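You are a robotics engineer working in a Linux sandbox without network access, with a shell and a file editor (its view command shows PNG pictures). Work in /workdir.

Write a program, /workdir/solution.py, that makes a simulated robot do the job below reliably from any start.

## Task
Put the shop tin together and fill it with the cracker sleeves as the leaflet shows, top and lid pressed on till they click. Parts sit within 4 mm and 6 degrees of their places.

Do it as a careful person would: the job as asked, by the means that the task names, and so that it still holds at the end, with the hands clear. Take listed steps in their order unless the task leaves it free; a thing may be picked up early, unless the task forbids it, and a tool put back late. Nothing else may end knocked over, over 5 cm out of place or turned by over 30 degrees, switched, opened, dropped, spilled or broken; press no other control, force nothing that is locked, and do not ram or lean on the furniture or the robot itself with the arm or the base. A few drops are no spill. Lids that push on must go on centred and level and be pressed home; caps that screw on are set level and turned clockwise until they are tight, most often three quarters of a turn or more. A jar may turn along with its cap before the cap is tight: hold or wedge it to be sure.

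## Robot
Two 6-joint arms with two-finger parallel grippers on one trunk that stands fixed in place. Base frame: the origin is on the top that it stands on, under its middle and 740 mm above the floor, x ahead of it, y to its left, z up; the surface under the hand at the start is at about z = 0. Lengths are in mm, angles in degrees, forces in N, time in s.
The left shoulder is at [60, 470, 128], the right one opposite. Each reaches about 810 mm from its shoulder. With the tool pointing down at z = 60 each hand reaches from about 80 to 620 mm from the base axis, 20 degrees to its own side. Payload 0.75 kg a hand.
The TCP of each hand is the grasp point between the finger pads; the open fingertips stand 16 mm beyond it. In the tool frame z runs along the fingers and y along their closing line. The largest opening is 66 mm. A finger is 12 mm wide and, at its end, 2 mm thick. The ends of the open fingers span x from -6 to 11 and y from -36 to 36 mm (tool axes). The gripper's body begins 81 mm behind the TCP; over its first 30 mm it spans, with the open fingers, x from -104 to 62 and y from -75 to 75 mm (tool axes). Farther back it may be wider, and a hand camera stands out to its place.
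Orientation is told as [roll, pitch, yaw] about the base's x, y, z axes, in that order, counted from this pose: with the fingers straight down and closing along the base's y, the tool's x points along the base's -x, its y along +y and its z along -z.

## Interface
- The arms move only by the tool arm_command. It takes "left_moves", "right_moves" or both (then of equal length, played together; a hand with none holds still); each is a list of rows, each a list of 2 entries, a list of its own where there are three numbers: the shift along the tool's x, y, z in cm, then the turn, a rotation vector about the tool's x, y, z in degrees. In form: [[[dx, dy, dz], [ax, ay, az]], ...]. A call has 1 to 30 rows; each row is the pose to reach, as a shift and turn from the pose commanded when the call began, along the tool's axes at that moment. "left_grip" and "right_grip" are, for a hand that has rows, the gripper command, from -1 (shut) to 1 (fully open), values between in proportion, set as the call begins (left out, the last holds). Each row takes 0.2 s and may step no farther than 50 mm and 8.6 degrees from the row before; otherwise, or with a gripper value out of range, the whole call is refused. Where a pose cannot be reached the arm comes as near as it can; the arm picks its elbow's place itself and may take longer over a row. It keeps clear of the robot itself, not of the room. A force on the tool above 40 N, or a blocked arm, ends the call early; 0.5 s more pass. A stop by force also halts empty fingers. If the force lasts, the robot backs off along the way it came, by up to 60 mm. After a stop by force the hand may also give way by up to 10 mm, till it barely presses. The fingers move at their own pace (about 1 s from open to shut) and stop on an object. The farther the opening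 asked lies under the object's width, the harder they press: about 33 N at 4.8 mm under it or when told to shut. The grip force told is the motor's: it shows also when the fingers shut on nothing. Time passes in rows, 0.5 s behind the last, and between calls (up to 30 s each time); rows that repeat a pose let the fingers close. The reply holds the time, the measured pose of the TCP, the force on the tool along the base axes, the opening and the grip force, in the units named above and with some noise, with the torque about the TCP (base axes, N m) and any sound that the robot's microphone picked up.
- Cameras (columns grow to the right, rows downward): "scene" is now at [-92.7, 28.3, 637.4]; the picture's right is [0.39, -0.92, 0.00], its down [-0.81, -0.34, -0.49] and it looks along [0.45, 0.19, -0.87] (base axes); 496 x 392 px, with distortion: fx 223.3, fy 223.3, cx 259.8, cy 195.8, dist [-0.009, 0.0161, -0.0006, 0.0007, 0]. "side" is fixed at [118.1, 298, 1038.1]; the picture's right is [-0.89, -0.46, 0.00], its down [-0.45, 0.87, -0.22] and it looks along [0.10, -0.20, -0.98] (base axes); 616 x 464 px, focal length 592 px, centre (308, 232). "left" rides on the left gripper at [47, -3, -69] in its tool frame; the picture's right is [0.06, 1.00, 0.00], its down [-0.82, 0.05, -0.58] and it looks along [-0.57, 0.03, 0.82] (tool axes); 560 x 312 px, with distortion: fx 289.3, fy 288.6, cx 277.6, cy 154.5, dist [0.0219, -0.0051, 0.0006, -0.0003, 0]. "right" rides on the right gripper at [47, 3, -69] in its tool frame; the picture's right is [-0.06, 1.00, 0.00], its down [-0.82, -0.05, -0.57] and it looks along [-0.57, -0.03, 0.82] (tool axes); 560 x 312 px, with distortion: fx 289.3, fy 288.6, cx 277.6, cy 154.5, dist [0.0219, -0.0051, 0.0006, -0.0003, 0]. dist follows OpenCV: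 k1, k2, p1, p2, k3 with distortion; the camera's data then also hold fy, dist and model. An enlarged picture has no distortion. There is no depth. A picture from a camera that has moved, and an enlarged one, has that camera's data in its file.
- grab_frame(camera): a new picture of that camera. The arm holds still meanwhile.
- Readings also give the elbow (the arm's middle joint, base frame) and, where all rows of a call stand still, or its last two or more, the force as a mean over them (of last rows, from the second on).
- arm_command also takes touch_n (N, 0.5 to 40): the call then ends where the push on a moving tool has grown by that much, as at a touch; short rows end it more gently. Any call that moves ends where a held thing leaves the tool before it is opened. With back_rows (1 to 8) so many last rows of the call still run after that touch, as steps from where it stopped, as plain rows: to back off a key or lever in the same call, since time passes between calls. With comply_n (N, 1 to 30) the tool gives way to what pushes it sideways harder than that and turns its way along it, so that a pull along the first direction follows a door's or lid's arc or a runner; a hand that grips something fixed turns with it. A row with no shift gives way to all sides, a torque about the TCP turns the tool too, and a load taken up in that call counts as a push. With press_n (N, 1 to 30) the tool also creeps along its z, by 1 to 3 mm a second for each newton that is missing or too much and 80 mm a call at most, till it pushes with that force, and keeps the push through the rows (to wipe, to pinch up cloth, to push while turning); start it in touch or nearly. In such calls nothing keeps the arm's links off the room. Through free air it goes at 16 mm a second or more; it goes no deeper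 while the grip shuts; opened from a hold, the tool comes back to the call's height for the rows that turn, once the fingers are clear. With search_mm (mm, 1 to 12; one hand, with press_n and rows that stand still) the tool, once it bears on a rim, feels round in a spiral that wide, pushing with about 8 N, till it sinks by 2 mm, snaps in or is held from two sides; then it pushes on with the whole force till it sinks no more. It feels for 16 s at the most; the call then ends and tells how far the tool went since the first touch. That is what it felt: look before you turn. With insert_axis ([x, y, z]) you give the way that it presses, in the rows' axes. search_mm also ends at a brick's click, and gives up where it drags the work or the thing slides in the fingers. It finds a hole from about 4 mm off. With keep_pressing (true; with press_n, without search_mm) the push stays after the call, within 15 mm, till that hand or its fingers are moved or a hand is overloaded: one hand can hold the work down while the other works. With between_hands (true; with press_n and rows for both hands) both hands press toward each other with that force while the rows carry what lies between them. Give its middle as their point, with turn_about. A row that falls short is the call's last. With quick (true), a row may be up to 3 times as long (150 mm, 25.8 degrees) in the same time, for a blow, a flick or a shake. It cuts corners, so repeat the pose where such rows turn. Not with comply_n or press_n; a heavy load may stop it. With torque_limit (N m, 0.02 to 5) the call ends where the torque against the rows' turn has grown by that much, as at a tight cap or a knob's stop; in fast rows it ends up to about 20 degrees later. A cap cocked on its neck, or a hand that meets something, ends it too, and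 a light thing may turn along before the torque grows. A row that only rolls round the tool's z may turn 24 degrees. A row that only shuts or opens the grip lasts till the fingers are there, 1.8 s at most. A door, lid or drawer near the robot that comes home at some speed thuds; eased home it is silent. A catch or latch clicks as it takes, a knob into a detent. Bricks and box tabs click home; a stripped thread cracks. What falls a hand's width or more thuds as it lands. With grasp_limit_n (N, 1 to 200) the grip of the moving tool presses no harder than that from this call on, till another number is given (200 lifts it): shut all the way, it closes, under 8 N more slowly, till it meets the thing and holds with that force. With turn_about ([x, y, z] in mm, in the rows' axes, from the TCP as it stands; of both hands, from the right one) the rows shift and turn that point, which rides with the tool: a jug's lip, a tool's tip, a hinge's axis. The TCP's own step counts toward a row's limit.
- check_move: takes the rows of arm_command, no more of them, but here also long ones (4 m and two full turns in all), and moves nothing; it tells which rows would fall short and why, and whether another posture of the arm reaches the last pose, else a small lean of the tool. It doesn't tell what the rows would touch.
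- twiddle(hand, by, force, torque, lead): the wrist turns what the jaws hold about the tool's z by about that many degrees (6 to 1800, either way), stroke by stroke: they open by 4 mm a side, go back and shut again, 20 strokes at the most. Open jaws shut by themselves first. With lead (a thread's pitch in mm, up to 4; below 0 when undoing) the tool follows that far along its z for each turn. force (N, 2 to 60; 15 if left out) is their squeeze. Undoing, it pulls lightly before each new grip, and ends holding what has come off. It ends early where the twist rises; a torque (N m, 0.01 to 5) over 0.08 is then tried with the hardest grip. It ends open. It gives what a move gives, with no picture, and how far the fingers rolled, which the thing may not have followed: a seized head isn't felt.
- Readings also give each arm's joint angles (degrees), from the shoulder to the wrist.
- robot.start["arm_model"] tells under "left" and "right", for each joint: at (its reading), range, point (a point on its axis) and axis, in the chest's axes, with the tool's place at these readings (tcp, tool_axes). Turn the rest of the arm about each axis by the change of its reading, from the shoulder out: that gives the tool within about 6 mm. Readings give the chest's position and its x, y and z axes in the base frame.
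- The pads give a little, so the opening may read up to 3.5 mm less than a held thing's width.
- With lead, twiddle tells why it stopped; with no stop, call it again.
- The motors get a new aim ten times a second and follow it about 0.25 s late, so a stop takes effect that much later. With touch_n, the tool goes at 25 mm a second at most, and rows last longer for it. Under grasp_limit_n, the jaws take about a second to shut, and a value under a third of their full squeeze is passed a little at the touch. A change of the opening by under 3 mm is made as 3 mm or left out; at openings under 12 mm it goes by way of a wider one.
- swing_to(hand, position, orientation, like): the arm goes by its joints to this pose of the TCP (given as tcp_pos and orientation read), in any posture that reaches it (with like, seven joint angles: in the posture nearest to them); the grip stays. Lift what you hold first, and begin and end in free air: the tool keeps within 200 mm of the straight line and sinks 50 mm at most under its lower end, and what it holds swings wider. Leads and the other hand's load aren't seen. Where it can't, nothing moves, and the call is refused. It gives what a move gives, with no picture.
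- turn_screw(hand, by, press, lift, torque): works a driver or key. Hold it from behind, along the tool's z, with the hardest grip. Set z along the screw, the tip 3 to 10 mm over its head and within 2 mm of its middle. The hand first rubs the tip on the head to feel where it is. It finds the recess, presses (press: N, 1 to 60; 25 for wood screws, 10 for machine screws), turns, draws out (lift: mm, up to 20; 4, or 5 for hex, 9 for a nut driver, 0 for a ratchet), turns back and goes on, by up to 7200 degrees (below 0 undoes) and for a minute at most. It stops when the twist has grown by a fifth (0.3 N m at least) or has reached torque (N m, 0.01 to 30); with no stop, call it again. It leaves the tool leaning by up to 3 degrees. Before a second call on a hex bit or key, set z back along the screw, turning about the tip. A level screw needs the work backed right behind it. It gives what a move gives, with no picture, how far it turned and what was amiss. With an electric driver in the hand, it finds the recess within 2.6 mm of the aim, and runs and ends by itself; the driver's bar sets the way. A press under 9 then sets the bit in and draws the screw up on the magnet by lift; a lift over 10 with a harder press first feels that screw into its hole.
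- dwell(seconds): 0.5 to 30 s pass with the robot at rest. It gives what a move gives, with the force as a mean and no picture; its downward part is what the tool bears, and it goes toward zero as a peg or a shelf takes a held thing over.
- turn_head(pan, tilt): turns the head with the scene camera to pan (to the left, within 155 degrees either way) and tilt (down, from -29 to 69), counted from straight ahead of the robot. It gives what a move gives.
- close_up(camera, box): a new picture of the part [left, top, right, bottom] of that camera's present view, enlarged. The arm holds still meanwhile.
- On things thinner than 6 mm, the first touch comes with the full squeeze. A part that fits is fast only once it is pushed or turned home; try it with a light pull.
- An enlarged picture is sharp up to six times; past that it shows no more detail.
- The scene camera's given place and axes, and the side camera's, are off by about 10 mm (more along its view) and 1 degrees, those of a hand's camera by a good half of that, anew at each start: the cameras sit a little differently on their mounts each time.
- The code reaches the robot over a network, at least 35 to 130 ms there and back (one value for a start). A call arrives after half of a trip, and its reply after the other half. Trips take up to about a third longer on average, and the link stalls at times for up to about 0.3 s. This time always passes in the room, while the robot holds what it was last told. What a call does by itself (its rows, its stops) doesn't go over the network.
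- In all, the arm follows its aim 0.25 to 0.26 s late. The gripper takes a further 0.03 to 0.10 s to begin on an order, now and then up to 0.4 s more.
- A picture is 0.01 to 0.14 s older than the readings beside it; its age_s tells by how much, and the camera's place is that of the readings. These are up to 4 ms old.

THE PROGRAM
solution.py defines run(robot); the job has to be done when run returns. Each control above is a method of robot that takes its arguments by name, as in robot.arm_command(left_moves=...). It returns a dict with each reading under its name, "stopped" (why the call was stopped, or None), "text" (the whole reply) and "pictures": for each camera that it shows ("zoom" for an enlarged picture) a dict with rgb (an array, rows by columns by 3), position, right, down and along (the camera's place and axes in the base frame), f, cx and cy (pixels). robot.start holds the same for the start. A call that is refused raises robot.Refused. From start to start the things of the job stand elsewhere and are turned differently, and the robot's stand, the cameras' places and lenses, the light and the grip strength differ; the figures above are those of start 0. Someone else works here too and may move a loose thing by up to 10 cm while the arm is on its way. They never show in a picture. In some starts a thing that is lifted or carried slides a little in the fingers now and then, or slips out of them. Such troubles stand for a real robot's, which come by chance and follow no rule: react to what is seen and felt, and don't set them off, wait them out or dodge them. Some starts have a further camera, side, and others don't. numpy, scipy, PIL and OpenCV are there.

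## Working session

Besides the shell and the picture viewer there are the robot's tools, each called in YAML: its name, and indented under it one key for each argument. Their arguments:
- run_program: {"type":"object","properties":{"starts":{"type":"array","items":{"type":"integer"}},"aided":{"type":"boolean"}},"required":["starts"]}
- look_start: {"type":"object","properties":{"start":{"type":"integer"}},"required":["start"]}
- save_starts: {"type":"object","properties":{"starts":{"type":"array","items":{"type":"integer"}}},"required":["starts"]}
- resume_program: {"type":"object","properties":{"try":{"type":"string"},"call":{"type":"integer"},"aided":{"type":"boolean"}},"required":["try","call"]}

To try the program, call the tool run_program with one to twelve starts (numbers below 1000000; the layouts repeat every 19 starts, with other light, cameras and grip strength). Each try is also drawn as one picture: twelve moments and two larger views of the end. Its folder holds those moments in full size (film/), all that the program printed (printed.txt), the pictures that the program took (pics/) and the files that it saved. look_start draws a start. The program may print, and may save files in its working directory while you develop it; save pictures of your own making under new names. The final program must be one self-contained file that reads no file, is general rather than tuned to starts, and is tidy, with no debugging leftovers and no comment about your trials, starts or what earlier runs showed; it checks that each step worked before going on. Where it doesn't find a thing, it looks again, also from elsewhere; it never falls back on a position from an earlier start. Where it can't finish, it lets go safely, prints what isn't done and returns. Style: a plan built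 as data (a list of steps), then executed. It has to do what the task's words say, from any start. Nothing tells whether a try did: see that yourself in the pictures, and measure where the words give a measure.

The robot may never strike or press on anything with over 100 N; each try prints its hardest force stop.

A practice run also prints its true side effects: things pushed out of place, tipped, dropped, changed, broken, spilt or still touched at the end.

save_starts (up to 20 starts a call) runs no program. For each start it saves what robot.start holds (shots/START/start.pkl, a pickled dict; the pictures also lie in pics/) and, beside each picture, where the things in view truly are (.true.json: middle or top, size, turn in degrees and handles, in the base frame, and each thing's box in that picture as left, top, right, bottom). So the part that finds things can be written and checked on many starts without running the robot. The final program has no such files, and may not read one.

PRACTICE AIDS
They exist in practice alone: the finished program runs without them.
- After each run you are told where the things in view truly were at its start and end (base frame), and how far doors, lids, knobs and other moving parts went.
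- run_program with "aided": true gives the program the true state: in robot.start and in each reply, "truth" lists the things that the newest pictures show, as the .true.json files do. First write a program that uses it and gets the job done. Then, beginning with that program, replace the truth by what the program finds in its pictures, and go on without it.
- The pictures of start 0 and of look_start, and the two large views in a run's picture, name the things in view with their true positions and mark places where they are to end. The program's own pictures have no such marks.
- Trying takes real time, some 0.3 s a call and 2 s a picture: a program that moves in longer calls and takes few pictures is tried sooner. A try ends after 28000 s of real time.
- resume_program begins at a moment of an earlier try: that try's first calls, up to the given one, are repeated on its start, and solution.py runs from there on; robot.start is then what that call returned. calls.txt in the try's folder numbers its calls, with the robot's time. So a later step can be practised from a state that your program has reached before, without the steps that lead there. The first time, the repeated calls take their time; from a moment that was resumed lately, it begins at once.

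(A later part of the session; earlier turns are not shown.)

```bash
cd /workdir && cat src/30_models* src/40_rig*
```

```text
# ---------------------------------------------------------------- the parts (mm, origin under the middle)


def tin_model(windows=(0, 1, 3)):
    """Wall 0 faces the tin's -y, the others follow anticlockwise; wall 2 is the solid one."""
    edges, solids = [], [Box([-68, -68, 0], [68, 68, 4])]
    for wall in range(4):
        lines = [line([-65, -65, 115], [65, -65, 115]), line([-68, -68, 115], [68, -68, 115]),
                 line([-68, -68, 0], [68, -68, 0], 5), line([-68, -68, 0], [-68, -68, 100])]
        boxes = [Box([-69, -70.7, 104], [69, -68, 108])]
        if wall in windows:
            for y in (-68, -65):
                ring = [[-44, y, 24], [44, y, 24], [44, y, 96], [-44, y, 96]]
                lines += [line(ring[k - 1], ring[k], 4) for k in range(4)]
            boxes += [Box([-68, -68, 0], [68, -65, 24]), Box([-68, -68, 96], [68, -65, 115]),
                      Box([-68, -68, 0], [-44, -65, 115]), Box([44, -68, 0], [68, -65, 115]),
                      Box([-56, -60.3, 0], [-45, -57.3, 113]), Box([45, -60.3, 0], [56, -57.3, 113])]
        else:
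            boxes.append(Box([-68, -68, 0], [68, -65, 115]))
        turn = placed(yaw=90 * wall)
        edges.append(edges_at(turn, np.vstack(lines)))
        solids += [box.at(turn) for box in boxes]
    return Model(edges, solids, "blue", range(0, 90, 9), 90)


def box_edges(x, y, height):
    posts = [line([i * x, j * y, 0], [i * x, j * y, height]) for i in (-1, 1) for j in (-1, 1)]
    return [outline(x, y, 0), outline(x, y, height)] + posts


def plate_model(kind, width, height, colour):
    x = width / 2
    return kind(box_edges(x, 1.5, height), [Box([-x, -1.5, 0], [x, 1.5, height])], colour)


def block_model():
    slots = [line([-50, y + side, 34], [50, y + side, 34]) for y in SLOTS for side in (-2.5, 2.5)]
    return Model(box_edges(50, 108, 34) + slots, [Box([-50, -108, 0], [50, 108, 34])], "brown", range(0, 360, 9), 180)


def top_model():
    collar = [Box([42.1, -5.5, 32], [44.2, 5.5, 50.1], placed(yaw=yaw)) for yaw in range(0, 360, 15)]
    return Model(box_edges(72, 72, 32) + [circle(44.6, 50.3), circle(42, 50.3)],
                 [Box([-72, -72, 0], [72, 72, 32])] + collar, "blue", range(0, 90, 9), 90)


def leaflet_model():
    slope = frame((0, -96, 0), rot([-36, 0, 0]))
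    ring = apply(slope, [[-210, 0, 0], [210, 0, 0], [210, 0, 327], [-210, 0, 327]])
    return Model([line(ring[k - 1], ring[k], 6) for k in range(4)], [Box([-210, 0, 0], [210, 4, 327], slope)], "paper",
                 range(-120, -59, 6), enough=0.25)


SLOTS = (-90, -45, 0, 45, 90)
TIN, BLOCK, TOP, LEAFLET = tin_model(), block_model(), top_model(), leaflet_model()
PANE = plate_model(Glass, 104, 124, None)
WHITE, BROWN = plate_model(Model, 118, 100, "white"), plate_model(Model, 118, 100, "brown")
PINK, GREEN = Sleeve("pink"), Sleeve("green")
LID = Model([circle(49, 0), circle(49, 16.5)], [Drum(49, 0, 16.5), Drum(12.5, 16.5, 40)], "red")


def grasps(points, yaws, tilts):
    """Tool poses at points of a part, turned about its upright axis and tilted about the closing line."""
    return np.array([placed(yaw=yaw) @ frame(point, rot([0, tilt, 0]) @ TOOL_DOWN)
                     for point in points for yaw in yaws for tilt in tilts])


# How a kind of part is handled: the jaws' opening to take it, their range while they hold it and their opening to
# let it go, the squeeze, the heights of its foot above the tin and where it enters, and the turns about its
# upright axis that leave it the same.
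Kind = collections.namedtuple("Kind", "model grasps opening held release squeeze hover entry turns")
HALF, QUARTER, ANY = (0, 180), (0, 90, 180, 270), range(0, 360, 15)
TILTS = (0, 12, -12, 24, -24, 36, -36, 48, -48, 60, -60)
THIN, STACK, KNOB = (0.7, 6), (38, 54), (18, 29)
KINDS = {
    "pane": Kind(PANE, grasps([(x, 0, 115) for x in (0, -18, 18)], HALF, TILTS), 26, THIN, 10, 200, 134, 115, HALF),
    "white divider": Kind(WHITE, grasps([(-22, 0, 91), (22, 0, 91)], HALF, TILTS), 26, THIN, 12, 200, 146, 128, HALF),
    "brown divider": Kind(BROWN, grasps([(-28, 0, 91), (28, 0, 91)], HALF, TILTS), 26, THIN, 12, 200, 146, 128, HALF),
    "pink sleeve": Kind(PINK, grasps([(0, 0, 122)], ANY, TILTS), 66, STACK, 57, 12, 146, 130, ANY),
    "green sleeve": Kind(GREEN, grasps([(0, 0, 122)], ANY, TILTS), 66, STACK, 57, 12, 146, 130, ANY),
    "top": Kind(TOP, grasps([(0, -43.3, 53), (0, 43.3, 53)], ANY, (0, 8, -8, 16, -16, 24, -24)), 22, THIN, 14, 200,
                148, 115, QUARTER),
    "lid": Kind(LID, grasps([(0, 0, 37)], ANY, TILTS), 50, KNOB, 44, 200, 175, 156, ANY),
}

# Where open fingers press on the very middle of a part: wedged into the top's collar, or astride the lid's knob.
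PRESSES = {"top": (grasps([(0, 0, 54)], ANY, TILTS), 66),
           "lid": (grasps([(0, 0, 17)], ANY, TILTS) @ placed(z=-16), 46)}

# Seats are in the tin's axes: its solid wall is the back one, at +y.
Step = collections.namedtuple("Step", "action what kind seat", defaults=(None, None))
PLAN = [
    Step("look_round", "find the tin"),
    Step("calibrate", "calibrate the hands and cameras on the tin"),
    Step("take_stock", "find the parts"),
    Step("fit_in", "fit the front pane", "pane", placed(0, -61.5, 4)),
    Step("fit_in", "fit the right pane", "pane", placed(61.5, 0, 4, 90)),
    Step("fit_in", "fit the left pane", "pane", placed(-61.5, 0, 4, 90)),
    Step("fit_in", "fit the white divider", "white divider", placed(0, 0, 4)),
    Step("fit_in", "fit the brown divider", "brown divider", placed(0, 0, 4, 90)),
    Step("fit_in", "put a pink sleeve in at the back left", "pink sleeve", placed(-31, 31, 4)),
    Step("fit_in", "put a pink sleeve in at the front right", "pink sleeve", placed(31, -31, 4)),
    Step("fit_in", "put a green sleeve in at the back right", "green sleeve", placed(31, 31, 4)),
    Step("fit_in", "put a green sleeve in at the front left", "green sleeve", placed(-31, -31, 4)),
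    Step("press_on", "put the top on and press it till it clicks", "top", placed(0, 0, 105.5)),
    Step("press_on", "put the lid on and press it till it clicks", "lid", placed(0, 0, 143.5)),
]
# ---------------------------------------------------------------- the robot


class Trouble(Exception):
    """A step did not go as it should."""


def require(condition, complaint):
    if not condition:
        raise Trouble(complaint)


class Link:
    """The robot's controls. Every reply brings the hands' readings and the count of clicks up to date."""

    def __init__(self, robot):
        self.robot, self.start = robot, robot.start
        self.hands, self.clicks = [], 0

    def __call__(self, control, **arguments):
        try:
            reply = getattr(self.robot, control)(**arguments)
        except self.robot.Refused as refusal:
            raise Trouble(f"{control} was refused: {refusal}") from None
        for hand in self.hands:
            if hand.name + "_tcp_pos" in reply:
                hand.note(reply)
        self.clicks += sum(str(reply.get("heard")).count(sound) for sound in ("snap", "click"))
        return reply


FULL_OPENING = 66.0
STILL = [[0, 0, 0], [0, 0, 0]]
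TABLE = np.array(list(itertools.product(np.arange(0, 740, 7.0), np.arange(-480, 560, 7.0), [0])))
FURNITURE = [Box([-2000, -2000, -100], [2000, 2000, 0]), Drum(55, 0, 45, placed(25)),
             Balls(bar([25, 0, 0], [-161, 0, 600], 38), [[-110, 0, 640, 80]])]
CLUTTER = Box([0, -900, 0], [900, 900, 135])  # where things that are no part of the job may stand


@functools.lru_cache(maxsize=None)
def gripper(opening):
    """Spheres that fill the fingers, the rail, the cameras and the wrist, in the tool's axes."""
    parts, height = [], 1.6
    while height < 80:
        radius = max(0.75 + 0.225 * height, 1.6)
        half = 6 + 0.3 * height - radius
        for y in (-opening / 2 - radius, opening / 2 + radius):
            parts.append(bar([-half, y, 16 - height], [half, y, 16 - height], radius))
        height += 1.3 * radius
    parts += [bar([x, -60, -86], [x, 60, -86], 18) for x in (-16, 16)]
    parts += [bar([-40, y, -115], [-82, y, -115], 26) for y in (-8, 8)]
    return np.vstack(parts + [[[54, 0, -80, 17]], bar([0, 0, -125], [0, 0, -200], 38)])


class Camera:
    """A camera, with the errors of its mount as far as they are known."""

    def __init__(self, link, name, doubt):
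        self.link, self.name = link, name
        self.lens = link.start["pictures"][name]
        self.size = np.array(self.lens["rgb"].shape[1::-1])
        self.doubt, self.error = np.array(doubt, float), np.zeros(len(doubt))
        self.told = camera_pose(self.lens)
        self.white = None

    def corrected(self, told, error):
        return moved(told, error, told[:3, 3])

    def outlook(self):
        return View(self.lens, self.corrected(self.told, self.error))

    def shoot(self, points=None):
        """A new picture, enlarged to show the points."""
        low, high = np.zeros(2), self.size
        if points is not None:
            pixels = np.clip(self.outlook().project(points), 0, self.size)
            half = np.maximum(np.ptp(pixels, axis=0) / 2 + 6, self.size / 12)
            half = np.minimum(half, self.size / 2)
            middle = np.clip((pixels.min(0) + pixels.max(0)) / 2, half, self.size - half)
            low, high = middle - half, middle + half
        picture = self.link("close_up", camera=self.name, box=[int(v) for v in (*low, *high)])["pictures"]["zoom"]
        self.told = camera_pose(picture)
        return Shot(picture, self.corrected(self.told, self.error), 1.0 if self.white is None else self.white)

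    def balance(self, blockers):
        """Takes the commonest colour of the table in view as grey, once."""
        if self.white is not None:
            return
        shot = self.shoot()
        spots = TABLE[shot.inside(shot.project(TABLE)) & (TABLE[:, 0] < 480) & (abs(TABLE[:, 1]) < 330)]
        spots = spots[~cut_by(blockers, shot.pose[:3, 3], spots)]
        colours = np.log(shot.sample("smooth", shot.project(spots)) + 1)[::len(spots) // 600 + 1]
        tones = np.c_[colours[:, [0, 2]] - colours[:, [1]], colours[:, 1] / 4]
        alike = cdist(tones, tones) < 0.05
        self.white = np.exp(colours[alike[alike.sum(1).argmax()]].mean(0)) / 128


class Hand(Camera):
    """An arm with its gripper and camera. Its error is the camera mount's, followed by the joints' offsets."""

    def __init__(self, link, side):
        super().__init__(link, side, [6, 6, 7, 0.6, 0.6, 0.6, 1.5, 1, 1, 2.5, 2, 3])
        start = link.start
        self.chain = Chain(start["arm_model"][side], frame(start["chest position"], np.array(start["chest axes"]).T))
        self.command = tool_pose(start[side + "_tcp_pos"], start[side + "_orientation"])
        self.mount = inv(self.command) @ self.told
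        self.lead = np.array([[-0.15, -1.2, -0.55, -0.4, -0.3, -0.4], [0.15, 0.6, 0.55, 0.4, 0.3, 0.4]])
        self.rest = self.chain.inverse(tool_pose(self.chain.points[1] * [1, 0.94, 0] + [170, 0, 300], [0, 0, 0]))[0][0]
        self.load = None
        self.note(start)

    def note(self, reply):
        self.reading = tool_pose(reply[self.name + "_tcp_pos"], reply[self.name + "_orientation"])
        self.told = self.reading @ self.mount
        self.opening = reply[self.name + "_opening"]

    @property
    def angles(self):
        return self.chain.inverse(self.reading)[0][0] + self.error[6:]

    @property
    def pose(self):
        return self.chain.forward(self.angles)[0]

    def true_mount(self, error):
        return moved(self.mount, error[:6], self.mount[:3, 3])

    def corrected(self, told, error):
        angles = self.chain.inverse(told @ inv(self.mount))[0][0]
        return self.chain.forward(angles + error[6:])[0] @ self.true_mount(error)

    def reach(self, poses):
        """Joint angles for the poses, and how far inside the arm's limits they lie."""
        return self.chain.inverse(poses, self.error[6:])

    def body(self, angles=None, opening=None, load=True):
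        """The arm, and what it holds, at one set of joint angles or at all of a stack."""
        tools, places = self.chain.forward(self.angles if angles is None else angles)
        parts = [balls_at(tools, gripper(round(self.opening if opening is None else opening))),
                 bar(places[2], places[4], 42), bar((places[1] + places[2]) / 2, places[2], 48)]
        if load and self.load:
            parts.append(balls_at(tools @ self.load.local, self.load.model.skin))
        return Balls(*parts)

    def send(self, poses, **options):
        """Commands the poses, one per row."""
        for first in range(0, len(poses), 20):
            steps = inv(self.command) @ np.array(poses[first:first + 20])
            rows = [[(step[:3, 3] / 10).tolist(), rotvec(step[:3, :3]).tolist()] for step in steps]
            reply = self.link("arm_command", **{self.name + "_moves": rows}, **options)
            self.command = poses[first:first + 20][-1]
            if reply["stopped"] or "out of reach" in reply["text"]:
                self.command = self.reading
                raise Trouble(f"the {self.name} arm was stopped: {reply['stopped'] or 'out of reach'}")

    def relax(self):
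        """Makes the command the pose that the arm is in, which ends any push."""
        pose = self.reading
        self.link("swing_to", hand=self.name, position=pose[:3, 3].tolist(), orientation=orientation_of(pose).tolist())
        self.command = pose

    def press(self, force):
        """Pushes straight down for a moment, and with more than the tool's own control gives by going deeper."""
        down = self.pose[:3, :3].T @ -UP
        if force <= 30:
            self.link("arm_command", **{self.name + "_moves": [STILL] * 12}, press_n=force, insert_axis=down.tolist())
        else:
            self.link("arm_command", **{self.name + "_moves": [[(0.4 * down).tolist(), [0, 0, 0]]] * 5})

    def follow(self, goals, free=True):
        """Takes the joints through the goals, leading each by its friction, and learns that lead."""
        goals = np.reshape(goals, (-1, 6)) - self.error[6:]
        start = place = self.angles - self.error[6:]
        lead, way, poses = self.chain.inverse(self.command)[0][0] - place, np.zeros(6), [self.command]
        for goal in goals:
            moves = abs(goal - place) > 0.04
            way, place = np.where(moves, np.sign(goal - place), way), np.where(moves, goal, place)
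            lead = np.where(way > 0, self.lead[1], np.where(way < 0, self.lead[0], lead))
            poses += list(between(poses[-1], self.chain.forward(place + lead)[0], 40, 6.5))
        self.send(poses[1:] + poses[-1:] * 3)
        short = place - (self.angles - self.error[6:])
        if free or np.linalg.norm(self.reading[:3, 3] - self.chain.forward(place)[0][:3, 3]) < 2.5:
            far = abs(place - start) > 3
            for edge, sign in zip(self.lead, (-1, 1)):
                edge += np.clip(short, -0.5, 0.5) * np.where(way == sign, 0.8, 0.4 * far)
            self.lead.sort(axis=0)

    def glide(self, pose, step=20.0, free=True):
        """Moves the tool in a straight line. Returns by how much it falls short."""
        angles, margin = self.reach(between(self.pose, pose, step, step / 5))
        require(margin.min() > 0 and abs(angles - self.angles).max() < 120, f"out of the {self.name} arm's reach")
        self.follow(angles, free)
        return pose[:3, 3] - self.pose[:3, 3]

    def settle(self, pose, tolerance=0.7, point=(0, 0, 0)):
        """Corrects until a point that rides with the tool is where it should be."""
        for _ in range(6):
            miss = twist_between(self.pose, pose, apply(pose, point))
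            if np.linalg.norm(miss[:3]) < tolerance and np.linalg.norm(miss[3:]) < tolerance / 2:
                return
            self.glide(pose)

    def grip(self, opening, force=200.0):
        """Sets the jaws while the arm stands still."""
        value = float(np.clip(2 * opening / FULL_OPENING - 1, -1, 1))
        self.send([self.command] * 4, grasp_limit_n=force, **{self.name + "_grip": value})

    def route(self, goal, solids, margin):
        """The legs, straight in the joints, of a way to the goal that keeps clear of the solids."""
        start = self.angles
        gap = min(self.body(end).clearance(solids) for end in (start, goal))
        margin = min(margin, 0.75 * gap - 0.5, gap - 0.5)
        clear = lambda a, b: self.body(self.leg(a, b, 12)).clearance(solids) >= margin
        if clear(start, goal):
            return [goal]
        rng = np.random.default_rng(0)
        stops = start + rng.uniform(-0.1, 1.1, (600, 1)) * (goal - start) + rng.normal(size=(600, 6)) * 16
        stops = stops[self.reach(self.chain.forward(stops)[0])[1] > 3]
        stops = stops[(abs(stops - self.reach(self.chain.forward(stops)[0])[0]) < 1).all(1)]
        length = np.linalg.norm(stops - start, axis=1) + np.linalg.norm(stops - goal, axis=1)
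        out, back = [], []
        for stop in stops[np.argsort(length)]:
            if self.body(stop).clearance(solids) > margin + 5:
                leaves, arrives = clear(start, stop), clear(stop, goal)
                if leaves and arrives:
                    return [stop, goal]
                out += [stop] * int(leaves)
                back += [stop] * int(arrives)
        for first, second in itertools.product(out[:12], back[:12]):
            if clear(first, second):
                return [first, second, goal]
        raise Trouble(f"no free way for the {self.name} arm")

    def leg(self, start, end, step):
        """Joint angles along a straight leg, with about the given step of the tool between them."""
        tools = self.chain.forward(np.linspace(start, end, 9))[0]
        sweep = np.linalg.norm(np.diff(tools[:, :3, 3], axis=0), axis=1).max()
        turn = np.linalg.norm(rotvec(np.swapaxes(tools[:-1, :3, :3], 1, 2) @ tools[1:, :3, :3]), axis=1).max()
        return np.linspace(start, end, int(8 * max(sweep, 6 * turn) / step) + 2)[1:]

    def travel(self, goal, solids, margin=22.0):
        if min(self.body(end).clearance([CLUTTER]) for end in (self.angles, goal)) > margin:
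            solids = solids + [CLUTTER]
        for stop in self.route(goal, solids, margin):
            self.follow(self.leg(self.angles, stop, 34))

    def viewpoints(self, target, distances, elevations):
        """Joint angles, in no order, at which the camera looks at the target."""
        rng = np.random.default_rng(0)
        azimuth, elevation, roll, distance = rng.uniform(*zip((-180, 180), elevations, (-100, 100), distances),
                                                         (4000, 4)).T
        axes = Rotation.from_euler("ZXZ", np.c_[azimuth, -90 - elevation, roll], degrees=True).as_matrix()
        cameras = frame(target - distance[:, None] * axes[:, :, 2], axes)
        angles, margin = self.reach(cameras @ inv(self.true_mount(self.error)))
        return angles[(margin > 7) & (abs(angles[:, 3]) < 75)]
```

```bash
cd /workdir && cat src/50_bench* src/55_cal* src/60_ch*
```

```text
# ---------------------------------------------------------------- what stands on the table

AREA = Box([100, -380, 0], [700, 480, 130]).corners
LOOKOUTS = [(330, 130, 0), (480, 30, 0), (200, 30, 0), (330, 340, 0)]


class Thing:
    """A thing on the table, or on a carrier: the block, the tin or a hand."""

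    def __init__(self, name, model, local=None, carrier=None):
        self.name, self.model, self.local, self.carrier = name, model, local, carrier
        self.lost = local is None
        self.home, self.seat, self.clicks = (local, carrier), None, 0

    @property
    def pose(self):
        return self.carrier.pose @ self.local if self.carrier else self.local

    def put(self, pose, carrier):
        self.carrier, self.local = carrier, inv(carrier.pose) @ pose if carrier else pose

    def extent(self, margin):
        return Box(self.model.bounds.low - margin, self.model.bounds.high + margin, self.pose).corners


def score_of(found):
    return found.score


def on_table(shift, turn):
    return freedom([shift, shift, 0], [0, 0, turn])


class Bench:
    """The robot and all that it knows of the table."""

    def __init__(self, robot):
        self.link = Link(robot)
        self.scene = Camera(self.link, "scene", [8, 8, 10, 0.8, 0.8, 0.8])
        self.hands = self.link.hands = [Hand(self.link, "left"), Hand(self.link, "right")]
        self.tin, self.leaflet, self.block = Thing("tin", TIN), Thing("leaflet", LEAFLET), Thing("block", BLOCK)
        self.things, self.overview = [self.tin, self.leaflet], None

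    def present(self, *left_out):
        return [thing for thing in self.things
                if thing not in left_out and not thing.lost and not getattr(thing.carrier, "lost", False)]

    def riders(self, thing):
        return [other for other in self.things if other.carrier is thing and not other.lost]

    def solids(self, *left_out):
        """Everything that an arm could hit, without the given things and arms."""
        standing = [thing for thing in self.present(*left_out) if thing.carrier not in self.hands]
        return (FURNITURE + [hand.body() for hand in self.hands if hand not in left_out]
                + [solid for thing in standing for solid in thing.model.at(thing.pose)])

    def blockers(self, *left_out):
        """Everything that can hide a thing from a camera, without the given things and arms."""
        opaque = [thing for thing in self.present(*left_out) if not thing.model.clear]
        return (FURNITURE[1:] + [hand.body(load=False) for hand in self.hands if hand not in left_out]
                + [solid for thing in opaque for solid in thing.model.at(thing.pose)])

    def pause(self, seconds=0.5):
        self.link("dwell", seconds=seconds)

    def park(self, *hands):
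        for hand in hands:
            if abs(hand.angles - hand.rest).max() > 4:
                hand.travel(hand.rest, self.solids(hand))

    def picture(self, thing, cameras, margin=14):
        """A new, enlarged shot of the thing from each camera."""
        shots = [camera.shoot(thing.extent(margin)) for camera in cameras]
        for shot in shots:
            shot.blockers = self.blockers(thing)
        return shots

    def measure(self, thing, cameras, spread, margin=14):
        return fit(self.picture(thing, cameras, margin), thing.model, thing.pose, spread)

    def find(self, thing, camera, shot):
        """Searches the shot for a lost thing on the table and checks each candidate enlarged."""
        model, before = thing.model, thing.local
        shot.blockers = self.blockers()
        claimed = [solid for other in self.present() if other.model.colour == model.colour
                   for solid in other.model.at(other.pose)]
        parts = [(model, np.eye(4))] + [(rider.model, rider.local) for rider in self.riders(thing)
                                        if rider.model.colour == model.colour]
        best = (model.enough, None)
        thing.lost = False
        for merit, guess in itertools.islice(search(shot, parts, TABLE, model.yaws, claimed), 5):
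            thing.local = turned_like(guess, before, model.period)
            thing.local = self.measure(thing, [camera], on_table(8, 6), 35).pose
            found = self.measure(thing, [camera], on_table(2, 2))
            note("cand", thing.name, camera.name, merit, found.score, found.count, found.pose[:2, 3], yaw_of(found.pose))
            if found.count > 25 and found.score + merit > best[0]:
                best = (found.score + merit, found.pose)
            if best[0] > model.enough + 0.2:
                break
        thing.lost = best[1] is None
        thing.local = before if thing.lost else best[1]
        if before is None and not thing.lost and thing in (self.tin, self.block):
            group = [thing] + self.riders(thing)
            shot = camera.shoot(np.vstack([part.extent(14) for part in group]))
            shot.blockers = self.blockers(*group)
            self.orient(thing, [shot])

    def orient(self, thing, shots):
        """Of the turns that look much alike, takes the one in which the thing and what it carries fit best."""
        poses = [thing.pose @ placed(yaw=yaw) for yaw in range(0, 360, thing.model.period)]
        parts = [(rider.model, rider.local) for rider in self.riders(thing)] or [(thing.model, np.eye(4))]
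        scores = [sum(fit(shots, model, pose @ local, freedom(2, 1)).score for model, local in parts) for pose in poses]
        note("orient", thing.name, np.array(scores))
        thing.local = poses[np.argmax(scores)]

    def seek(self, wanted):
        """Looks for lost things from the head, and with the hands' cameras while any of the wanted is missing."""
        self.find_lost(self.scene, self.overview)
        for (x, y, z), hand in itertools.product(LOOKOUTS, self.hands):
            if not any(thing.lost for thing in wanted):
                break
            solids = self.solids(hand) + [CLUTTER]
            views = hand.viewpoints(np.array([x, y * np.sign(hand.chain.points[1, 1]), z]), (340, 420), (50, 85))
            views = [view for view in views[:200] if hand.body(view).clearance(solids, 60) > 50]
            if views and not hand.load:
                hand.grip(FULL_OPENING)
                hand.travel(min(views, key=lambda view: np.linalg.norm(view - hand.rest)), solids, 40)
                self.pause()
                hand.balance(self.blockers())
                self.find_lost(hand, hand.shoot())
                self.park(hand)

    def find_lost(self, camera, shot):
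        """Goes over the lost things until no more are found: each find may explain why another is partly hidden."""
        missing = None
        while missing != (missing := [thing for thing in self.things if thing.lost]):
            for thing in missing:
                if thing.home[1] is self.block:
                    self.find_in_slot(thing, camera)
                else:
                    self.find(thing, camera, shot)

    def find_in_slot(self, thing, camera):
        """Looks whether a plate is back in its slot, where it may lean and stand aside."""
        if not self.block.lost:
            thing.local, thing.carrier = thing.home
            found = self.measure(thing, [camera], freedom([8, 0.7, 0.5], [2.5, 0, 0.5], thing.pose[:3, :3]), 30)
            note("slot", thing.name, found.score, found.count)
            thing.lost = found.score < thing.model.sure
            thing.put(found.pose, self.block)

    def review(self):
        """Takes a new overview, and counts as lost whatever no longer looks as it did in the last one."""
        earlier, self.overview = self.overview, self.scene.shoot(AREA)
        for thing in self.present(self.leaflet):
            if earlier and thing.carrier is None:
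                points = apply(thing.pose, thing.model.cloud)
                then, now = (np.log(shot.sample("smooth", shot.project(points)) + 8) for shot in (earlier, self.overview))
                thing.lost = (abs(now - then).max(1) > 0.3).mean() > 0.15
                note("changed", thing.name, (abs(now - then).max(1) > 0.3).mean(), only=thing.lost)

    def look_round(self, step):
        for hand in self.hands:
            hand.relax()
        self.park(*self.hands)
        self.link("turn_head", pan=0, tilt=55)
        self.pause()
        self.scene.balance(self.blockers())
        self.review()
        self.seek([self.tin])
        require(not self.tin.lost, "the tin is nowhere to be seen")

    def take_stock(self, step):
        if self.block not in self.things:
            loose = ["top", "lid"] + ["pink sleeve", "green sleeve"] * 2
            self.things += [self.block] + [Thing(name, KINDS[name].model) for name in loose]
            self.things += [Thing(name, KINDS[name].model, placed(0, y, 12), self.block)
                            for name, y in zip(["pane"] * 3 + ["white divider", "brown divider"], SLOTS)]
        self.overview, self.leaflet.lost = None, True
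        self.review()
        self.seek([thing for thing in self.things if thing is not self.leaflet])


def turned_like(pose, earlier, period):
    """The pose, turned by whole periods to face as nearly as it can the way of the earlier one."""
    if earlier is None:
        return pose
    return pose @ placed(yaw=period * round(wrap(yaw_of(earlier) - yaw_of(pose)) / period))

# ---------------------------------------------------------------- calibration


class Sighting:
    """The tin's pose as a camera saw it, and how that depends on the camera's errors."""

    def __init__(self, camera, shot, found):
        self.camera, self.told, self.shot, self.score = camera, camera.told, shot, found.score
        self.relative = inv(shot.pose) @ found.pose
        doubt = np.linalg.inv(found.information + 1e-3 * np.eye(6)) + np.diag([0.25] * 3 + [0.06] * 3) ** 2
        self.weight = np.linalg.cholesky(np.linalg.inv(doubt)).T
        nudged = [self.miss(camera.error + 0.01 * nudge, found.pose) for nudge in np.eye(len(camera.error))]
        self.slopes = (np.array(nudged) - self.miss(camera.error, found.pose)).T / 0.01

    def miss(self, error, tin):
        return self.weight @ twist_between(self.camera.corrected(self.told, error) @ self.relative, tin, tin[:3, 3])


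def varied(postures, count):
    """Postures that differ as much as can be, beginning with a middling one."""
    scaled = np.array(postures) * [2, 2, 1.5, 1, 1.5, 0.6]
    chosen = [cdist(scaled, [scaled.mean(0)]).argmin()]
    while len(chosen) < count:
        chosen.append(cdist(scaled, scaled[chosen]).min(1).argmax())
    return [postures[k] for k in chosen]


class CalibratedBench(Bench):
    def sight_tin(self, camera):
        """Where the camera sees the tin, whatever its own errors are."""
        shot, = self.picture(self.tin, [camera], 35)
        guess = self.tin.pose
        spots = TABLE[np.linalg.norm(TABLE - guess[:3, 3], axis=1) < 50]
        found = fit([shot], TIN, guess, freedom(4, 2), apply(guess, [0, 0, 80]))
        for _, rough in itertools.islice(search(shot, [(TIN, np.eye(4))], spots, [yaw_of(guess)]), 1):
            if found.score < 0.45:
                found = max(found, fit([shot], TIN, rough, freedom(7, 3), apply(rough, [0, 0, 80])), key=score_of)
        return Sighting(camera, shot, fit([shot], TIN, found.pose, freedom(2, 1), apply(found.pose, [0, 0, 80])))

    def adjust(self, sightings):
        """Finds the errors of cameras and joints, and the tin's place, with which the sightings agree best."""
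        cameras = [self.scene] + self.hands
        splits = np.cumsum([3] + [len(camera.doubt) for camera in cameras])[:-1]
        doubt = np.concatenate([[1e3] * 3] + [camera.doubt for camera in cameras])
        slopes = np.zeros((len(sightings), 6, len(doubt)))
        for rows, sighting in zip(slopes, sightings):
            first = splits[cameras.index(sighting.camera)]
            rows[:, :3] = sighting.weight[:, [0, 1, 5]]
            rows[:, first:first + sighting.slopes.shape[1]] = sighting.slopes
        for _ in range(3):
            values = np.concatenate([[0] * 3] + [camera.error for camera in cameras])
            misses = np.array([sighting.miss(sighting.camera.error, self.tin.pose) for sighting in sightings])
            trust = np.ones(len(sightings))
            for _ in range(8):
                normal = np.einsum("s,sri,srj->ij", trust, slopes, slopes) + np.diag(doubt ** -2.0)
                step = -np.linalg.solve(normal, np.einsum("s,sri,sr->i", trust, slopes, misses) + values / doubt ** 2)
                left = np.linalg.norm(misses + slopes @ step, axis=1)
                trust = 1 / (1 + (left / 4) ** 2)
            (x, y, yaw), *errors = np.split(values + step, splits)
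            self.tin.local = moved(self.tin.pose, np.array([x, y, 0, 0, 0, yaw]), self.tin.pose[:3, 3])
            for camera, error in zip(cameras, errors):
                camera.error = error
        return left

    def calibrate(self, step):
        """Looks at the tin from many postures of each arm, to learn where hands and cameras truly are."""
        self.review()
        self.seek([self.tin])
        require(not self.tin.lost, "the tin is nowhere to be seen")
        sightings = [self.sight_tin(self.scene)]
        for hand in self.hands:
            solids = self.solids(hand) + [CLUTTER]
            views = hand.viewpoints(apply(self.tin.pose, [0, 0, 70]), (240, 340), (35, 78))[:300]
            views = varied([view for view in views if hand.body(view).clearance(solids, 70) > 55], 10)
            good = 0
            for view in views[:1] + sorted(views[1:6], key=lambda angles: angles[5]) + views[6:]:
                hand.travel(view, solids, 40)
                hand.balance(self.blockers())
                sighting = self.sight_tin(hand)
                if sighting.score > 0.36:
                    sightings.append(sighting)
                    misses = self.adjust(sightings)
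                    good = sum(miss < 6 for miss, sighting in zip(misses, sightings) if sighting.camera is hand)
                if good == 6:
                    break
            self.park(hand)
            again = self.sight_tin(self.scene)
            note("calib", hand.name, good, hand.error, np.linalg.norm(again.miss(self.scene.error, self.tin.pose)))
            require(np.linalg.norm(again.miss(self.scene.error, self.tin.pose)) < 10, "the tin has been moved")
            require(good >= 4, f"the {hand.name} camera does not make out the tin")
        note("misses", misses, [round(s.score, 2) for s in sightings], self.scene.error)
        for sighting in sightings:
            sighting.shot.pose = self.tin.pose @ inv(sighting.relative)
        self.orient(self.tin, [sighting.shot for sighting in sightings[::2]])

# ---------------------------------------------------------------- choosing arm and grasp

Choice = collections.namedtuple("Choice", "cost hand thing grasp seat")
BACK_OFF = 70.0


def raised(pose, height):
    return placed(z=height) @ pose


def backed(pose, distance):
    return pose @ placed(z=-distance)


def lean(tools):
    """The angle of tool poses from straight down."""
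    return np.degrees(np.arccos(np.clip(-tools[..., 2, 2], -1, 1)))


def strain(hand, *stations, spare=3):
    """How near its limits the arm comes along the stations (infinite beyond them), for stacks of poses."""
    angles, margin = (np.array(values) for values in zip(*(hand.reach(poses) for poses in stations)))
    margin = np.where(np.ptp(angles, axis=0).max(1) < 90, margin.min(0), 0)
    cost = np.where(margin > spare, 0.5 * np.maximum(14 - margin, 0), np.inf)
    return (cost + abs(angles[0] - hand.rest) @ [0, 0, 0, 0.02, 0, 0.006]).reshape(stations[0].shape[:-2])


def room(hand, pose, opening, solids):
    """The gap round the open hand at a pose and on its way back from there."""
    angles = hand.reach([backed(pose, distance) for distance in (0, 8, 20, 40)])[0]
    return hand.body(angles, opening, load=False).clearance(solids, 12)


def least_drop(hand, kind, place, solids):
    """How far above its seat the part must be let go for the fingers to stay clear."""
    for drop in np.arange(0, 40, 2.0):
        if room(hand, raised(place, drop), kind.release, solids) > 2:
            return drop
    return np.inf


def placings(bench, hand, step, grasps, spare=3):
    """The step's seat in each of its turns, and the tool's pose and the arm's strain for each seat and grasp."""
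    kind = KINDS[step.kind]
    seats = np.array([step.seat @ placed(yaw=yaw) for yaw in kind.turns])
    places = (bench.tin.pose @ seats)[:, None] @ grasps
    hovers = raised(places, kind.hover - step.seat[2, 3])
    return seats, places, strain(hand, places, hovers, backed(places, 50), spare=spare)


def choose_grasp(bench, things, step):
    """The easiest way to take one of the things and put it in the step's seat."""
    kind = KINDS[step.kind]
    awkward = lean(kind.grasps) / 8 + abs(kind.grasps[:, 0, 3]) * (kind.model is PANE) / 15
    solids, others = bench.solids(*bench.hands), bench.solids(*bench.hands, *things)
    best = Choice(np.inf, *[None] * 4)
    for hand in bench.hands:
        seats, places, placing = placings(bench, hand, step, kind.grasps)
        drops = {}
        for thing in things:
            picks, rooms = thing.pose @ kind.grasps, {}
            costs = placing + awkward + strain(hand, picks, backed(picks, BACK_OFF), raised(picks, 70))
            for seat, grasp in zip(*np.unravel_index(np.argsort(costs, axis=None), costs.shape)):
                if costs[seat, grasp] >= best.cost:
                    break
                if grasp not in rooms:
                    rooms[grasp] = room(hand, picks[grasp], kind.opening, solids)
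                cost = costs[seat, grasp] + (max(7 - rooms[grasp], 0) if rooms[grasp] > 1 else np.inf)
                if cost >= best.cost:
                    continue
                key = (np.round(places[seat, grasp], 2) + 0.0).tobytes()
                if key not in drops:
                    drops[key] = least_drop(hand, kind, places[seat, grasp], others)
                cost += drops[key] / 4
                if cost < best.cost:
                    best = Choice(cost, hand, thing, kind.grasps[grasp], seats[seat])
    require(best.hand, f"neither arm can bring the {step.kind} to the tin")
    return best


def choose_seat(bench, hand, step):
    """The easiest turn of the step's seat for the part as the hand holds it, or None."""
    seats, places, costs = placings(bench, hand, step, inv(hand.load.local), spare=1)
    solids = bench.solids(*bench.hands)
    costs = [cost + least_drop(hand, KINDS[step.kind], place, solids) / 4 if np.isfinite(cost) else cost
             for place, cost in zip(places[:, 0], costs[:, 0])]
    return seats[np.argmin(costs)] if np.isfinite(min(costs)) else None


def choose_press(bench, thing):
    """The hand, and the tool's pose on the thing, with which it is pressed most easily."""
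    poses = thing.pose @ PRESSES[thing.name][0]
    costs = np.array([strain(hand, poses, raised(poses, 45), raised(poses, -25)) + lean(poses) / 6
                      for hand in bench.hands])
    require(np.isfinite(costs.min()), f"neither arm can press on the {thing.name}")
    side, pose = np.unravel_index(costs.argmin(), costs.shape)
    return bench.hands[side], PRESSES[thing.name][0][pose]
```

```bash
cd /workdir && cat src/70_job* logwrap.py
```

```text
# ---------------------------------------------------------------- the job

ATTEMPTS = 5
# Where a part does not go in, the aim is shifted a little each time, in the axes of its seat.
NUDGES = [(0, 0), (0, 0), (1.2, 0.8), (-1.2, -0.8), (-1.2, 0.8), (1.2, -0.8)]


def holds(hand):
    low, high = KINDS[hand.load.name].held
    return low < hand.opening < high


def best_fit(shots, model, guess, narrow, wide, pivot=None):
    """The fit near the guess, unless one with more freedom is plainly better."""
    near, far = fit(shots, model, guess, narrow, pivot), fit(shots, model, guess, wide, pivot)
    far = fit(shots, model, far.pose, narrow, pivot)
    return far if far.score > near.score + 0.04 else near


class Job(CalibratedBench):
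    def carry_out(self, step):
        """Tries a step, from a safe state each time, and tells whether it is done."""
        self.nudges = itertools.cycle(NUDGES)
        for attempt in range(ATTEMPTS):
            try:
                if attempt:
                    self.recover()
                getattr(self, step.action)(step)
                return True
            except (Trouble, ValueError, IndexError) as trouble:
                print(f"While trying to {step.what}: {trouble}.")
                note_error(trouble)
        return False

    def recover(self):
        """Frees the hands from whatever they touch and parks them. A part that is still held stays in the hand."""
        self.pause(1.0)
        for hand in self.hands:
            hand.relax()
            if hand.load and not holds(hand):
                hand.load.put(hand.load.pose, None)
                hand.load.lost, hand.load = True, None
            if hand.load:
                self.lift(hand)
            elif hand.body().clearance([CLUTTER]) < 40:
                hand.grip(hand.opening + 8)
                self.back_off(hand)
        self.park(*self.hands)

    def finish(self):
        """Puts down what is still held and clears the hands away."""
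        for hand in self.hands:
            for action in [self.recover] + [functools.partial(self.put_back, hand)] * 2 * bool(hand.load):
                with contextlib.suppress(Trouble):
                    action()

    def fit_in(self, step):
        """Takes a part of the step's kind, sets it in its seat and checks it there."""
        if any(thing.seat is step.seat for thing in self.things):
            return
        self.review()
        free = [thing for thing in self.things if thing.name == step.kind and thing.seat is None]
        self.seek([self.tin] + free + [thing.carrier for thing in free if thing.carrier is self.block])
        require(not self.tin.lost, "the tin is nowhere to be seen")
        hand = next((hand for hand in self.hands if hand.load), None)
        if hand is None:
            free = [thing for thing in free if thing in self.present()]
            require(free, f"no {step.kind} is to be seen")
            hand = self.take(choose_grasp(self, [thing for thing in free if thing.carrier is self.tin] or free, step))
        seat = choose_seat(self, hand, step)
        if seat is None:
            self.put_back(hand)
            raise Trouble(f"the {step.kind} cannot be brought to its seat in this grip")
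        thing, watcher = hand.load, self.hands[hand is self.hands[0]]
        self.insert(hand, watcher, seat)
        self.let_go(hand, self.tin.pose @ seat, self.tin)
        self.check(thing, [self.scene, watcher, hand])
        thing.seat = step.seat
        self.park(watcher, hand)

    def take(self, choice):
        """Looks at the thing once more from close by, grips it and lifts it clear."""
        hand, thing, kind = choice.hand, choice.thing, KINDS[choice.thing.name]
        note("take", thing.name, hand.name, "lean", lean(choice.grasp), "cost", choice.cost)
        hand.grip(FULL_OPENING)
        hand.travel(hand.reach(backed(thing.pose @ choice.grasp, BACK_OFF))[0][0], self.solids(hand))
        self.pause()
        self.confirm(thing.carrier or thing, [hand, self.scene])
        pick = thing.pose @ choice.grasp
        hand.grip(kind.opening)
        hand.settle(backed(pick, 34), 1.5)
        require(np.linalg.norm(hand.glide(pick, 10, free=False)) < 8, f"the fingers ran into the {thing.name}")
        hand.settle(pick, 1.0)
        hand.grip(0, kind.squeeze)
        self.pause(1.0)
        if thing.carrier is not self.tin:
            thing.home = (thing.local, thing.carrier)
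        thing.local, thing.carrier, thing.clicks, hand.load = inv(choice.grasp), hand, self.link.clicks, thing
        require(holds(hand), f"the fingers missed the {thing.name}")
        self.lift(hand)
        require(holds(hand), f"the {thing.name} slipped out")
        return hand

    def confirm(self, thing, cameras):
        """Refines the place of a thing on the table; it is lost if it is no longer there."""
        found = self.measure(thing, cameras, on_table(3, 2), 22)
        note("confirm", thing.name, found.score, found.count, twist_between(thing.pose, found.pose, thing.pose[:3, 3])[[0, 1, 5]], truth=thing)
        thing.lost = found.score < thing.model.sure
        require(not thing.lost, f"the {thing.name} is not where it was")
        thing.local = found.pose

    def lift(self, hand):
        """Raises the load straight up, to above all that stands on the table or as high as the arm reaches."""
        start, foot = hand.pose, hand.load.model.corners(hand.load.pose)[:, 2].min()
        poses = (raised(start, height) for height in np.arange(10, 180 - foot, 10))
        poses = list(itertools.takewhile(lambda pose: hand.reach(pose)[1][0] > 2, poses))
        if poses:
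            hand.glide(poses[:3][-1], 8, free=False)
            hand.glide(poses[-1])

    def back_off(self, hand):
        """Draws the open fingers back along their length."""
        start = hand.pose
        for distance, step in ((20, 6), (45, 20), (60, 20)):
            if hand.reach(backed(start, distance))[1][0] > 1:
                hand.glide(backed(start, distance), step, free=False)

    def let_go(self, hand, pose, carrier):
        hand.grip(KINDS[hand.load.name].release)
        self.pause()
        hand.load.put(pose, carrier)
        hand.load = None
        self.back_off(hand)
        self.pause()

    def put_back(self, hand):
        """Sets the load down where it was taken from."""
        if hand.load:
            local, carrier = hand.load.home
            pose = carrier.pose @ local if carrier else local
            tool = pose @ inv(hand.load.local)
            hand.travel(hand.reach(raised(tool, 45))[0][0], self.solids(hand))
            hand.settle(raised(tool, 28))
            self.lower(hand, tool, 8)
            self.let_go(hand, pose, carrier)
            self.park(hand)

    def lower(self, hand, goal, step):
        """Lowers the tool step by step, until it is at the goal or something holds it up."""
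        for pose in between(hand.pose, goal, step, 3):
            short = hand.glide(pose, 4, free=False)
            if short[2] < -7.5:
                note("held up", short, "left", (hand.pose - goal)[2, 3])
                return

    def post(self, watcher, hand, pose):
        """Brings the free hand to where its camera tells most about the load, held in the given pose."""
        thing = hand.load
        tool = pose @ inv(thing.local)
        sweep = hand.reach([tool, raised(tool, 25), raised(tool, -50), backed(raised(tool, -50), 60)])[0]
        solids = self.solids(*self.hands) + [hand.body(sweep), CLUTTER]
        blockers = self.blockers(thing, *self.hands) + [hand.body(sweep[0], load=False)]

        def knowledge(view):
            seen = sight(view, thing.model, pose)
            slopes = slopes_about(seen.points, seen.push, pose[:3, 3])
            return slopes.T @ slopes

        known = np.eye(6) / 9 + 0.5 * knowledge(View(self.scene.lens, self.scene.outlook().pose, blockers))
        views = watcher.viewpoints(apply(pose, [0, 0, 5]), (230, 330), (27, 55))
        rated = []
        for view in views[np.argsort(np.linalg.norm(views - watcher.rest, axis=1))][:400]:
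            body = watcher.body(view, FULL_OPENING)
            if body.clearance(solids, 50) > 40:
                eye = watcher.chain.forward(view)[0] @ watcher.true_mount(watcher.error)
                doubt = np.diag(np.linalg.inv(known + knowledge(View(watcher.lens, eye, blockers + [body]))))
                rated.append((doubt @ [1, 1, 0.3, 1, 1, 1], view))
                if len(rated) == 60:
                    break
        require(rated, f"the {watcher.name} camera finds no place to watch from")
        watcher.grip(FULL_OPENING)
        watcher.travel(min(rated, key=lambda entry: entry[0])[1], self.solids(watcher), 30)

    def watch(self, hand, watcher):
        """Measures where the tin is, and how the part lies in the fingers."""
        self.pause()
        thing, tool, cameras = hand.load, hand.pose, [watcher, self.scene]
        require(holds(hand), f"the {thing.name} slipped out")
        self.confirm(self.tin, cameras)
        found = best_fit(self.picture(thing, cameras, 20), thing.model, thing.pose,
                         freedom([2.5, 1.5, 2.5], [1, 1.5, 1], tool[:3, :3]),
                         freedom([6, 2, 8], [2, 6, 2], tool[:3, :3]), tool[:3, 3])
        note("watch", thing.name, found.score, found.count, twist_between(thing.pose, found.pose, thing.pose[:3, 3]), "z", found.pose[2, 3], "open", hand.opening, truth=thing)
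        require(found.score > thing.model.sure, f"the {thing.name} is not to be made out in the hand")
        thing.put(found.pose, hand)

    def insert(self, hand, watcher, seat):
        """Lines the load up over its seat by sight, enters it and lowers it as far as the fingers can go."""
        thing, kind, floor = hand.load, KINDS[hand.load.name], seat[2, 3]
        aim = seat @ placed(*next(self.nudges))
        over = lambda height: raised(self.tin.pose @ aim, height - floor)
        tool = lambda height: over(height) @ inv(thing.local)
        hand.travel(hand.reach(tool(kind.hover))[0][0], self.solids(hand))
        self.post(watcher, hand, over(kind.entry + 6))
        self.watch(hand, watcher)
        hand.settle(tool(kind.hover), 2.0, thing.local[:3, 3])
        for _ in range(4):
            for _ in range(3):
                hand.settle(tool(kind.entry + 6), 0.7, thing.local[:3, 3])
                self.watch(hand, watcher)
                if np.linalg.norm((thing.pose - over(0))[:2, 3]) < 2.5:
                    break
            hand.settle(tool(kind.entry + 6), 0.7, thing.local[:3, 3])
            self.lower(hand, tool(max(kind.entry - 24, floor - 2)), 8)
            self.watch(hand, watcher)
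            miss = (thing.pose - over(0))[:2, 3]
            if thing.pose[2, 3] < max(kind.entry - 14, floor + 4) and np.linalg.norm(miss) < 4.5:
                break
            note("not in", miss, thing.pose[2, 3])
            aim = seat @ placed(*next(self.nudges))
            hand.glide(raised(hand.pose, kind.entry + 8 - thing.pose[2, 3]), 6, free=False)
        else:
            raise Trouble(f"the {thing.name} does not enter")
        if thing.pose[2, 3] > floor + 4:
            drop = least_drop(hand, kind, tool(floor), self.solids(*self.hands))
            require(np.isfinite(drop), f"the fingers have no room beside the {thing.name}")
            self.lower(hand, tool(floor + drop + 1), 14)
            note("down", "drop", drop, "left", thing.pose[2, 3] - floor - drop)
            require(thing.pose[2, 3] < floor + drop + 9, f"the {thing.name} sticks on its way down")

    def check(self, thing, cameras):
        """Makes sure by sight that a part sits where it was set."""
        seat, middle = thing.pose, apply(thing.pose, [0, 0, thing.model.height / 2])
        found = best_fit(self.picture(thing, cameras, 25), thing.model, seat, freedom(1.5, 1), freedom([4, 4, 12], 3),
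                         middle)
        miss = twist_between(seat, found.pose, middle)
        note("check", thing.name, found.score, found.count, miss, truth=thing)
        thing.lost = found.score < 0.8 * thing.model.sure
        require(not thing.lost, f"the {thing.name} is not to be seen in its seat")
        if np.linalg.norm(miss[:2]) > 4.5 or abs(miss[2]) > 4.5 or np.linalg.norm(miss[3:]) > 6:
            thing.put(found.pose, self.tin)
            raise Trouble(f"the {thing.name} does not sit in its seat")

    def press_on(self, step):
        """Sets a part on the tin and presses on its middle, harder and harder, until it clicks."""
        self.fit_in(step)
        thing = next(thing for thing in self.things if thing.seat is step.seat)
        if self.link.clicks > thing.clicks:
            return
        hand, place = choose_press(self, thing)
        note("press", hand.name, lean(place))
        hand.grip(PRESSES[thing.name][1])
        hand.travel(hand.reach(raised(thing.pose @ place, 45))[0][0], self.solids(hand))
        self.pause()
        self.confirm(self.tin, [hand, self.scene])
        pose = thing.pose @ place
        hand.settle(raised(pose, 28), 1.0)
        self.lower(hand, raised(pose, -4), 7)
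        for force in (10, 18, 24, 30, 33, 36, 39):
            if self.link.clicks > thing.clicks or (hand.pose - pose)[2, 3] < -12:
                break
            hand.press(force)
            note("pressed", force, (hand.pose - pose)[:3, 3], self.link.clicks - thing.clicks, truth=thing)
        hand.relax()
        hand.grip(44)
        hand.glide(raised(hand.pose, 40), 10, free=False)
        self.park(hand)
        if self.link.clicks == thing.clicks:
            thing.seat = None
            raise Trouble(f"the {thing.name} does not click")
        self.check(thing, [self.scene])


def run(robot):
    job, steps = Job(robot), list(PLAN)
    while steps and job.carry_out(steps[0]):
        steps.pop(0)
    if steps:
        job.finish()
    for step in steps:
        print(f"Not done: {step.what}.")
    print("The job is not finished." if steps else "The tin is put together, filled and closed.")

import pickle as _pickle, time as _time, traceback as _tb
class Logged:
    def __init__(s,robot):
        s.r=robot; s.start=robot.start; s.Refused=robot.Refused; s.log=[]; s.n=0; s.truth={}; s.clock=0
        s.log.append((0,'start',{},s.strip(robot.start),0))
    def strip(s,r):
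        s.clock=r.get('clock',s.clock); s.truth=r.get('truth',s.truth)
        if r.get('heard') or r.get('stopped'): note('!!',r.get('heard'),r.get('stopped'))
        r=dict(r); r['pictures']={c:{k:v for k,v in p.items() if k!='rgb'} for c,p in r.get('pictures',{}).items()}; return r
    def save(s): _pickle.dump(s.log,open('log.pkl','wb')); _pickle.dump(FITS,open('fits.pkl','wb')); _pickle.dump(STATES,open('states.pkl','wb'))
    def __getattr__(s,name):
        def call(**kw):
            s.n+=1; t=_time.time()
            try: r=getattr(s.r,name)(**kw)
            except s.Refused as e:
                s.log.append((s.n,name,kw,{'refused':str(e)},0)); raise
            s.log.append((s.n,name,kw,s.strip(r),_time.time()-t)); return r
        return call
FITS=[];STATES={};R=None
def _dump(solids): return [('balls',s.balls.astype('f2')) if isinstance(s,Balls) else ('drum' if isinstance(s,Drum) else 'box',s.low,s.high,s.pose) for s in solids]
_shoot=Camera.shoot
def _shoot2(self,*a,**k):
    sh=_shoot(self,*a,**k); sh.tag=(R.n,self.name,np.ones(3) if self.white is None else self.white.copy()); return sh
Camera.shoot=_shoot2
_fit=fit
def fit(shots,model,guess,spread,pivot=None,**k):
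    F=_fit(shots,model,guess,spread,pivot,**k)
    for s in shots:
        if getattr(s,'dumped',(None,))[0] is not s.blockers: s.dumped=(s.blockers,_dump(s.blockers))
    FITS.append(dict(shots=[(s.tag,s.pose,s.dumped[1]) for s in shots],model=([n for n,v in globals().items() if v is model]+['?'])[0],guess=guess,spread=spread,pivot=pivot,fit=tuple(F)))
    return F
_out=open('out.txt','w')
NAMES={'blue shop tin':('tin',TIN),'clear pane':('pane',PANE),'white divider':('white divider',WHITE),'brown divider':('brown divider',BROWN),'green cracker sleeve':('green sleeve',GREEN),'pink cracker sleeve':('pink sleeve',PINK),'blue tin top':('top',TOP),'red tin lid':('lid',LID),'slotted block':('block',BLOCK)}
def _fmt(v):
    if isinstance(v,np.ndarray): return '['+' '.join('%g'%x for x in v.round(1 if abs(v).max()>1.0 or len(v)==6 else 2).ravel()+0.)+']'
    return '%g'%round(float(v),2) if isinstance(v,(float,np.floating)) else str(v)
def note(*a,truth=None,only=True):
    if not only: return
    a=list(a)
    if truth is not None and R.truth:
        mid=apply(truth.pose,[0,0,truth.model.height/2])
        c=[t for t in R.truth if NAMES.get(t['name'],[0])[0]==truth.name]
        if c:
            t=min(c,key=lambda t:np.linalg.norm(t['centre']-mid)); a+=['T-',t['centre']-mid,'tilt',t['tilt']]
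    _out.write('%d/%d f%d '%(R.n if R else 0,R.clock if R else 0,len(FITS)-1)+' '.join(map(_fmt,a))+'\n');_out.flush()
def note_error(e): note('TROUBLE',e if isinstance(e,Trouble) else _tb.format_exc())
def _state(j):
    ref=lambda c:None if c is None else (j.things+j.hands).index(c)
    seat=lambda t:next((k for k,s in enumerate(PLAN) if s.seat is t.seat and t.seat is not None),None)
    return dict(n=R.n,clicks=j.link.clicks,things=[(t.name,t.local,ref(t.carrier),t.lost,(t.home[0],ref(t.home[1])),seat(t),t.clicks) for t in j.things],
      cams=[(c.error.copy(),c.white,getattr(c,'lead',np.zeros(1)).copy(),getattr(c,'command',None)) for c in [j.scene]+j.hands])
_carry=Job.carry_out
def _carry2(j,step):
    k=[s is step for s in PLAN].index(True); STATES[k]=_state(j); note('== %d'%k,step.what,'real',round(_time.time()-T0))
    if k==1 and LEAF and not j.leaflet.lost: j.scene.shoot(j.leaflet.extent(-10))
    if k>=STOP: return False
    return _carry(j,step)
Job.carry_out=_carry2
STOP=99;LEAF=True;BLOB=None
_run=run
def run(robot):
    global R,T0
    T0=_time.time();R=Logged(robot)
    try:
        if not BLOB: return _run(R)
        import base64
        start,st,first=_pickle.loads(base64.b64decode(BLOB))
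        for c,p in start['pictures'].items(): p['rgb']=np.zeros((392,496,3) if c=='scene' else (312,560,3))
        R.start=start;R.n=st['n'];j=Job(R)
        j.things=[j.tin,j.leaflet,j.block][:len(st['things'])]+[Thing(t[0],KINDS[t[0]].model) for t in st['things'][3:]]
        ref=lambda c:None if c is None else (j.things+j.hands)[c]
        for t,(n,l,c,lost,home,seat,clicks) in zip(j.things,st['things']):
            t.local,t.carrier,t.lost,t.home,t.seat,t.clicks=l,ref(c),lost,(home[0],ref(home[1])),None if seat is None else PLAN[seat].seat,clicks
        for c,v in zip([j.scene]+j.hands,st['cams']):
            c.error,c.white=v[:2]
            if v[3] is not None: c.lead,c.command=v[2:4]
        j.link.clicks=st['clicks'];j.pause();j.scene.shoot()
        if 'go' in globals(): return go(j)
        for step in PLAN[first:]:
            if not j.carry_out(step): return j.finish()
    finally: R.save()
```

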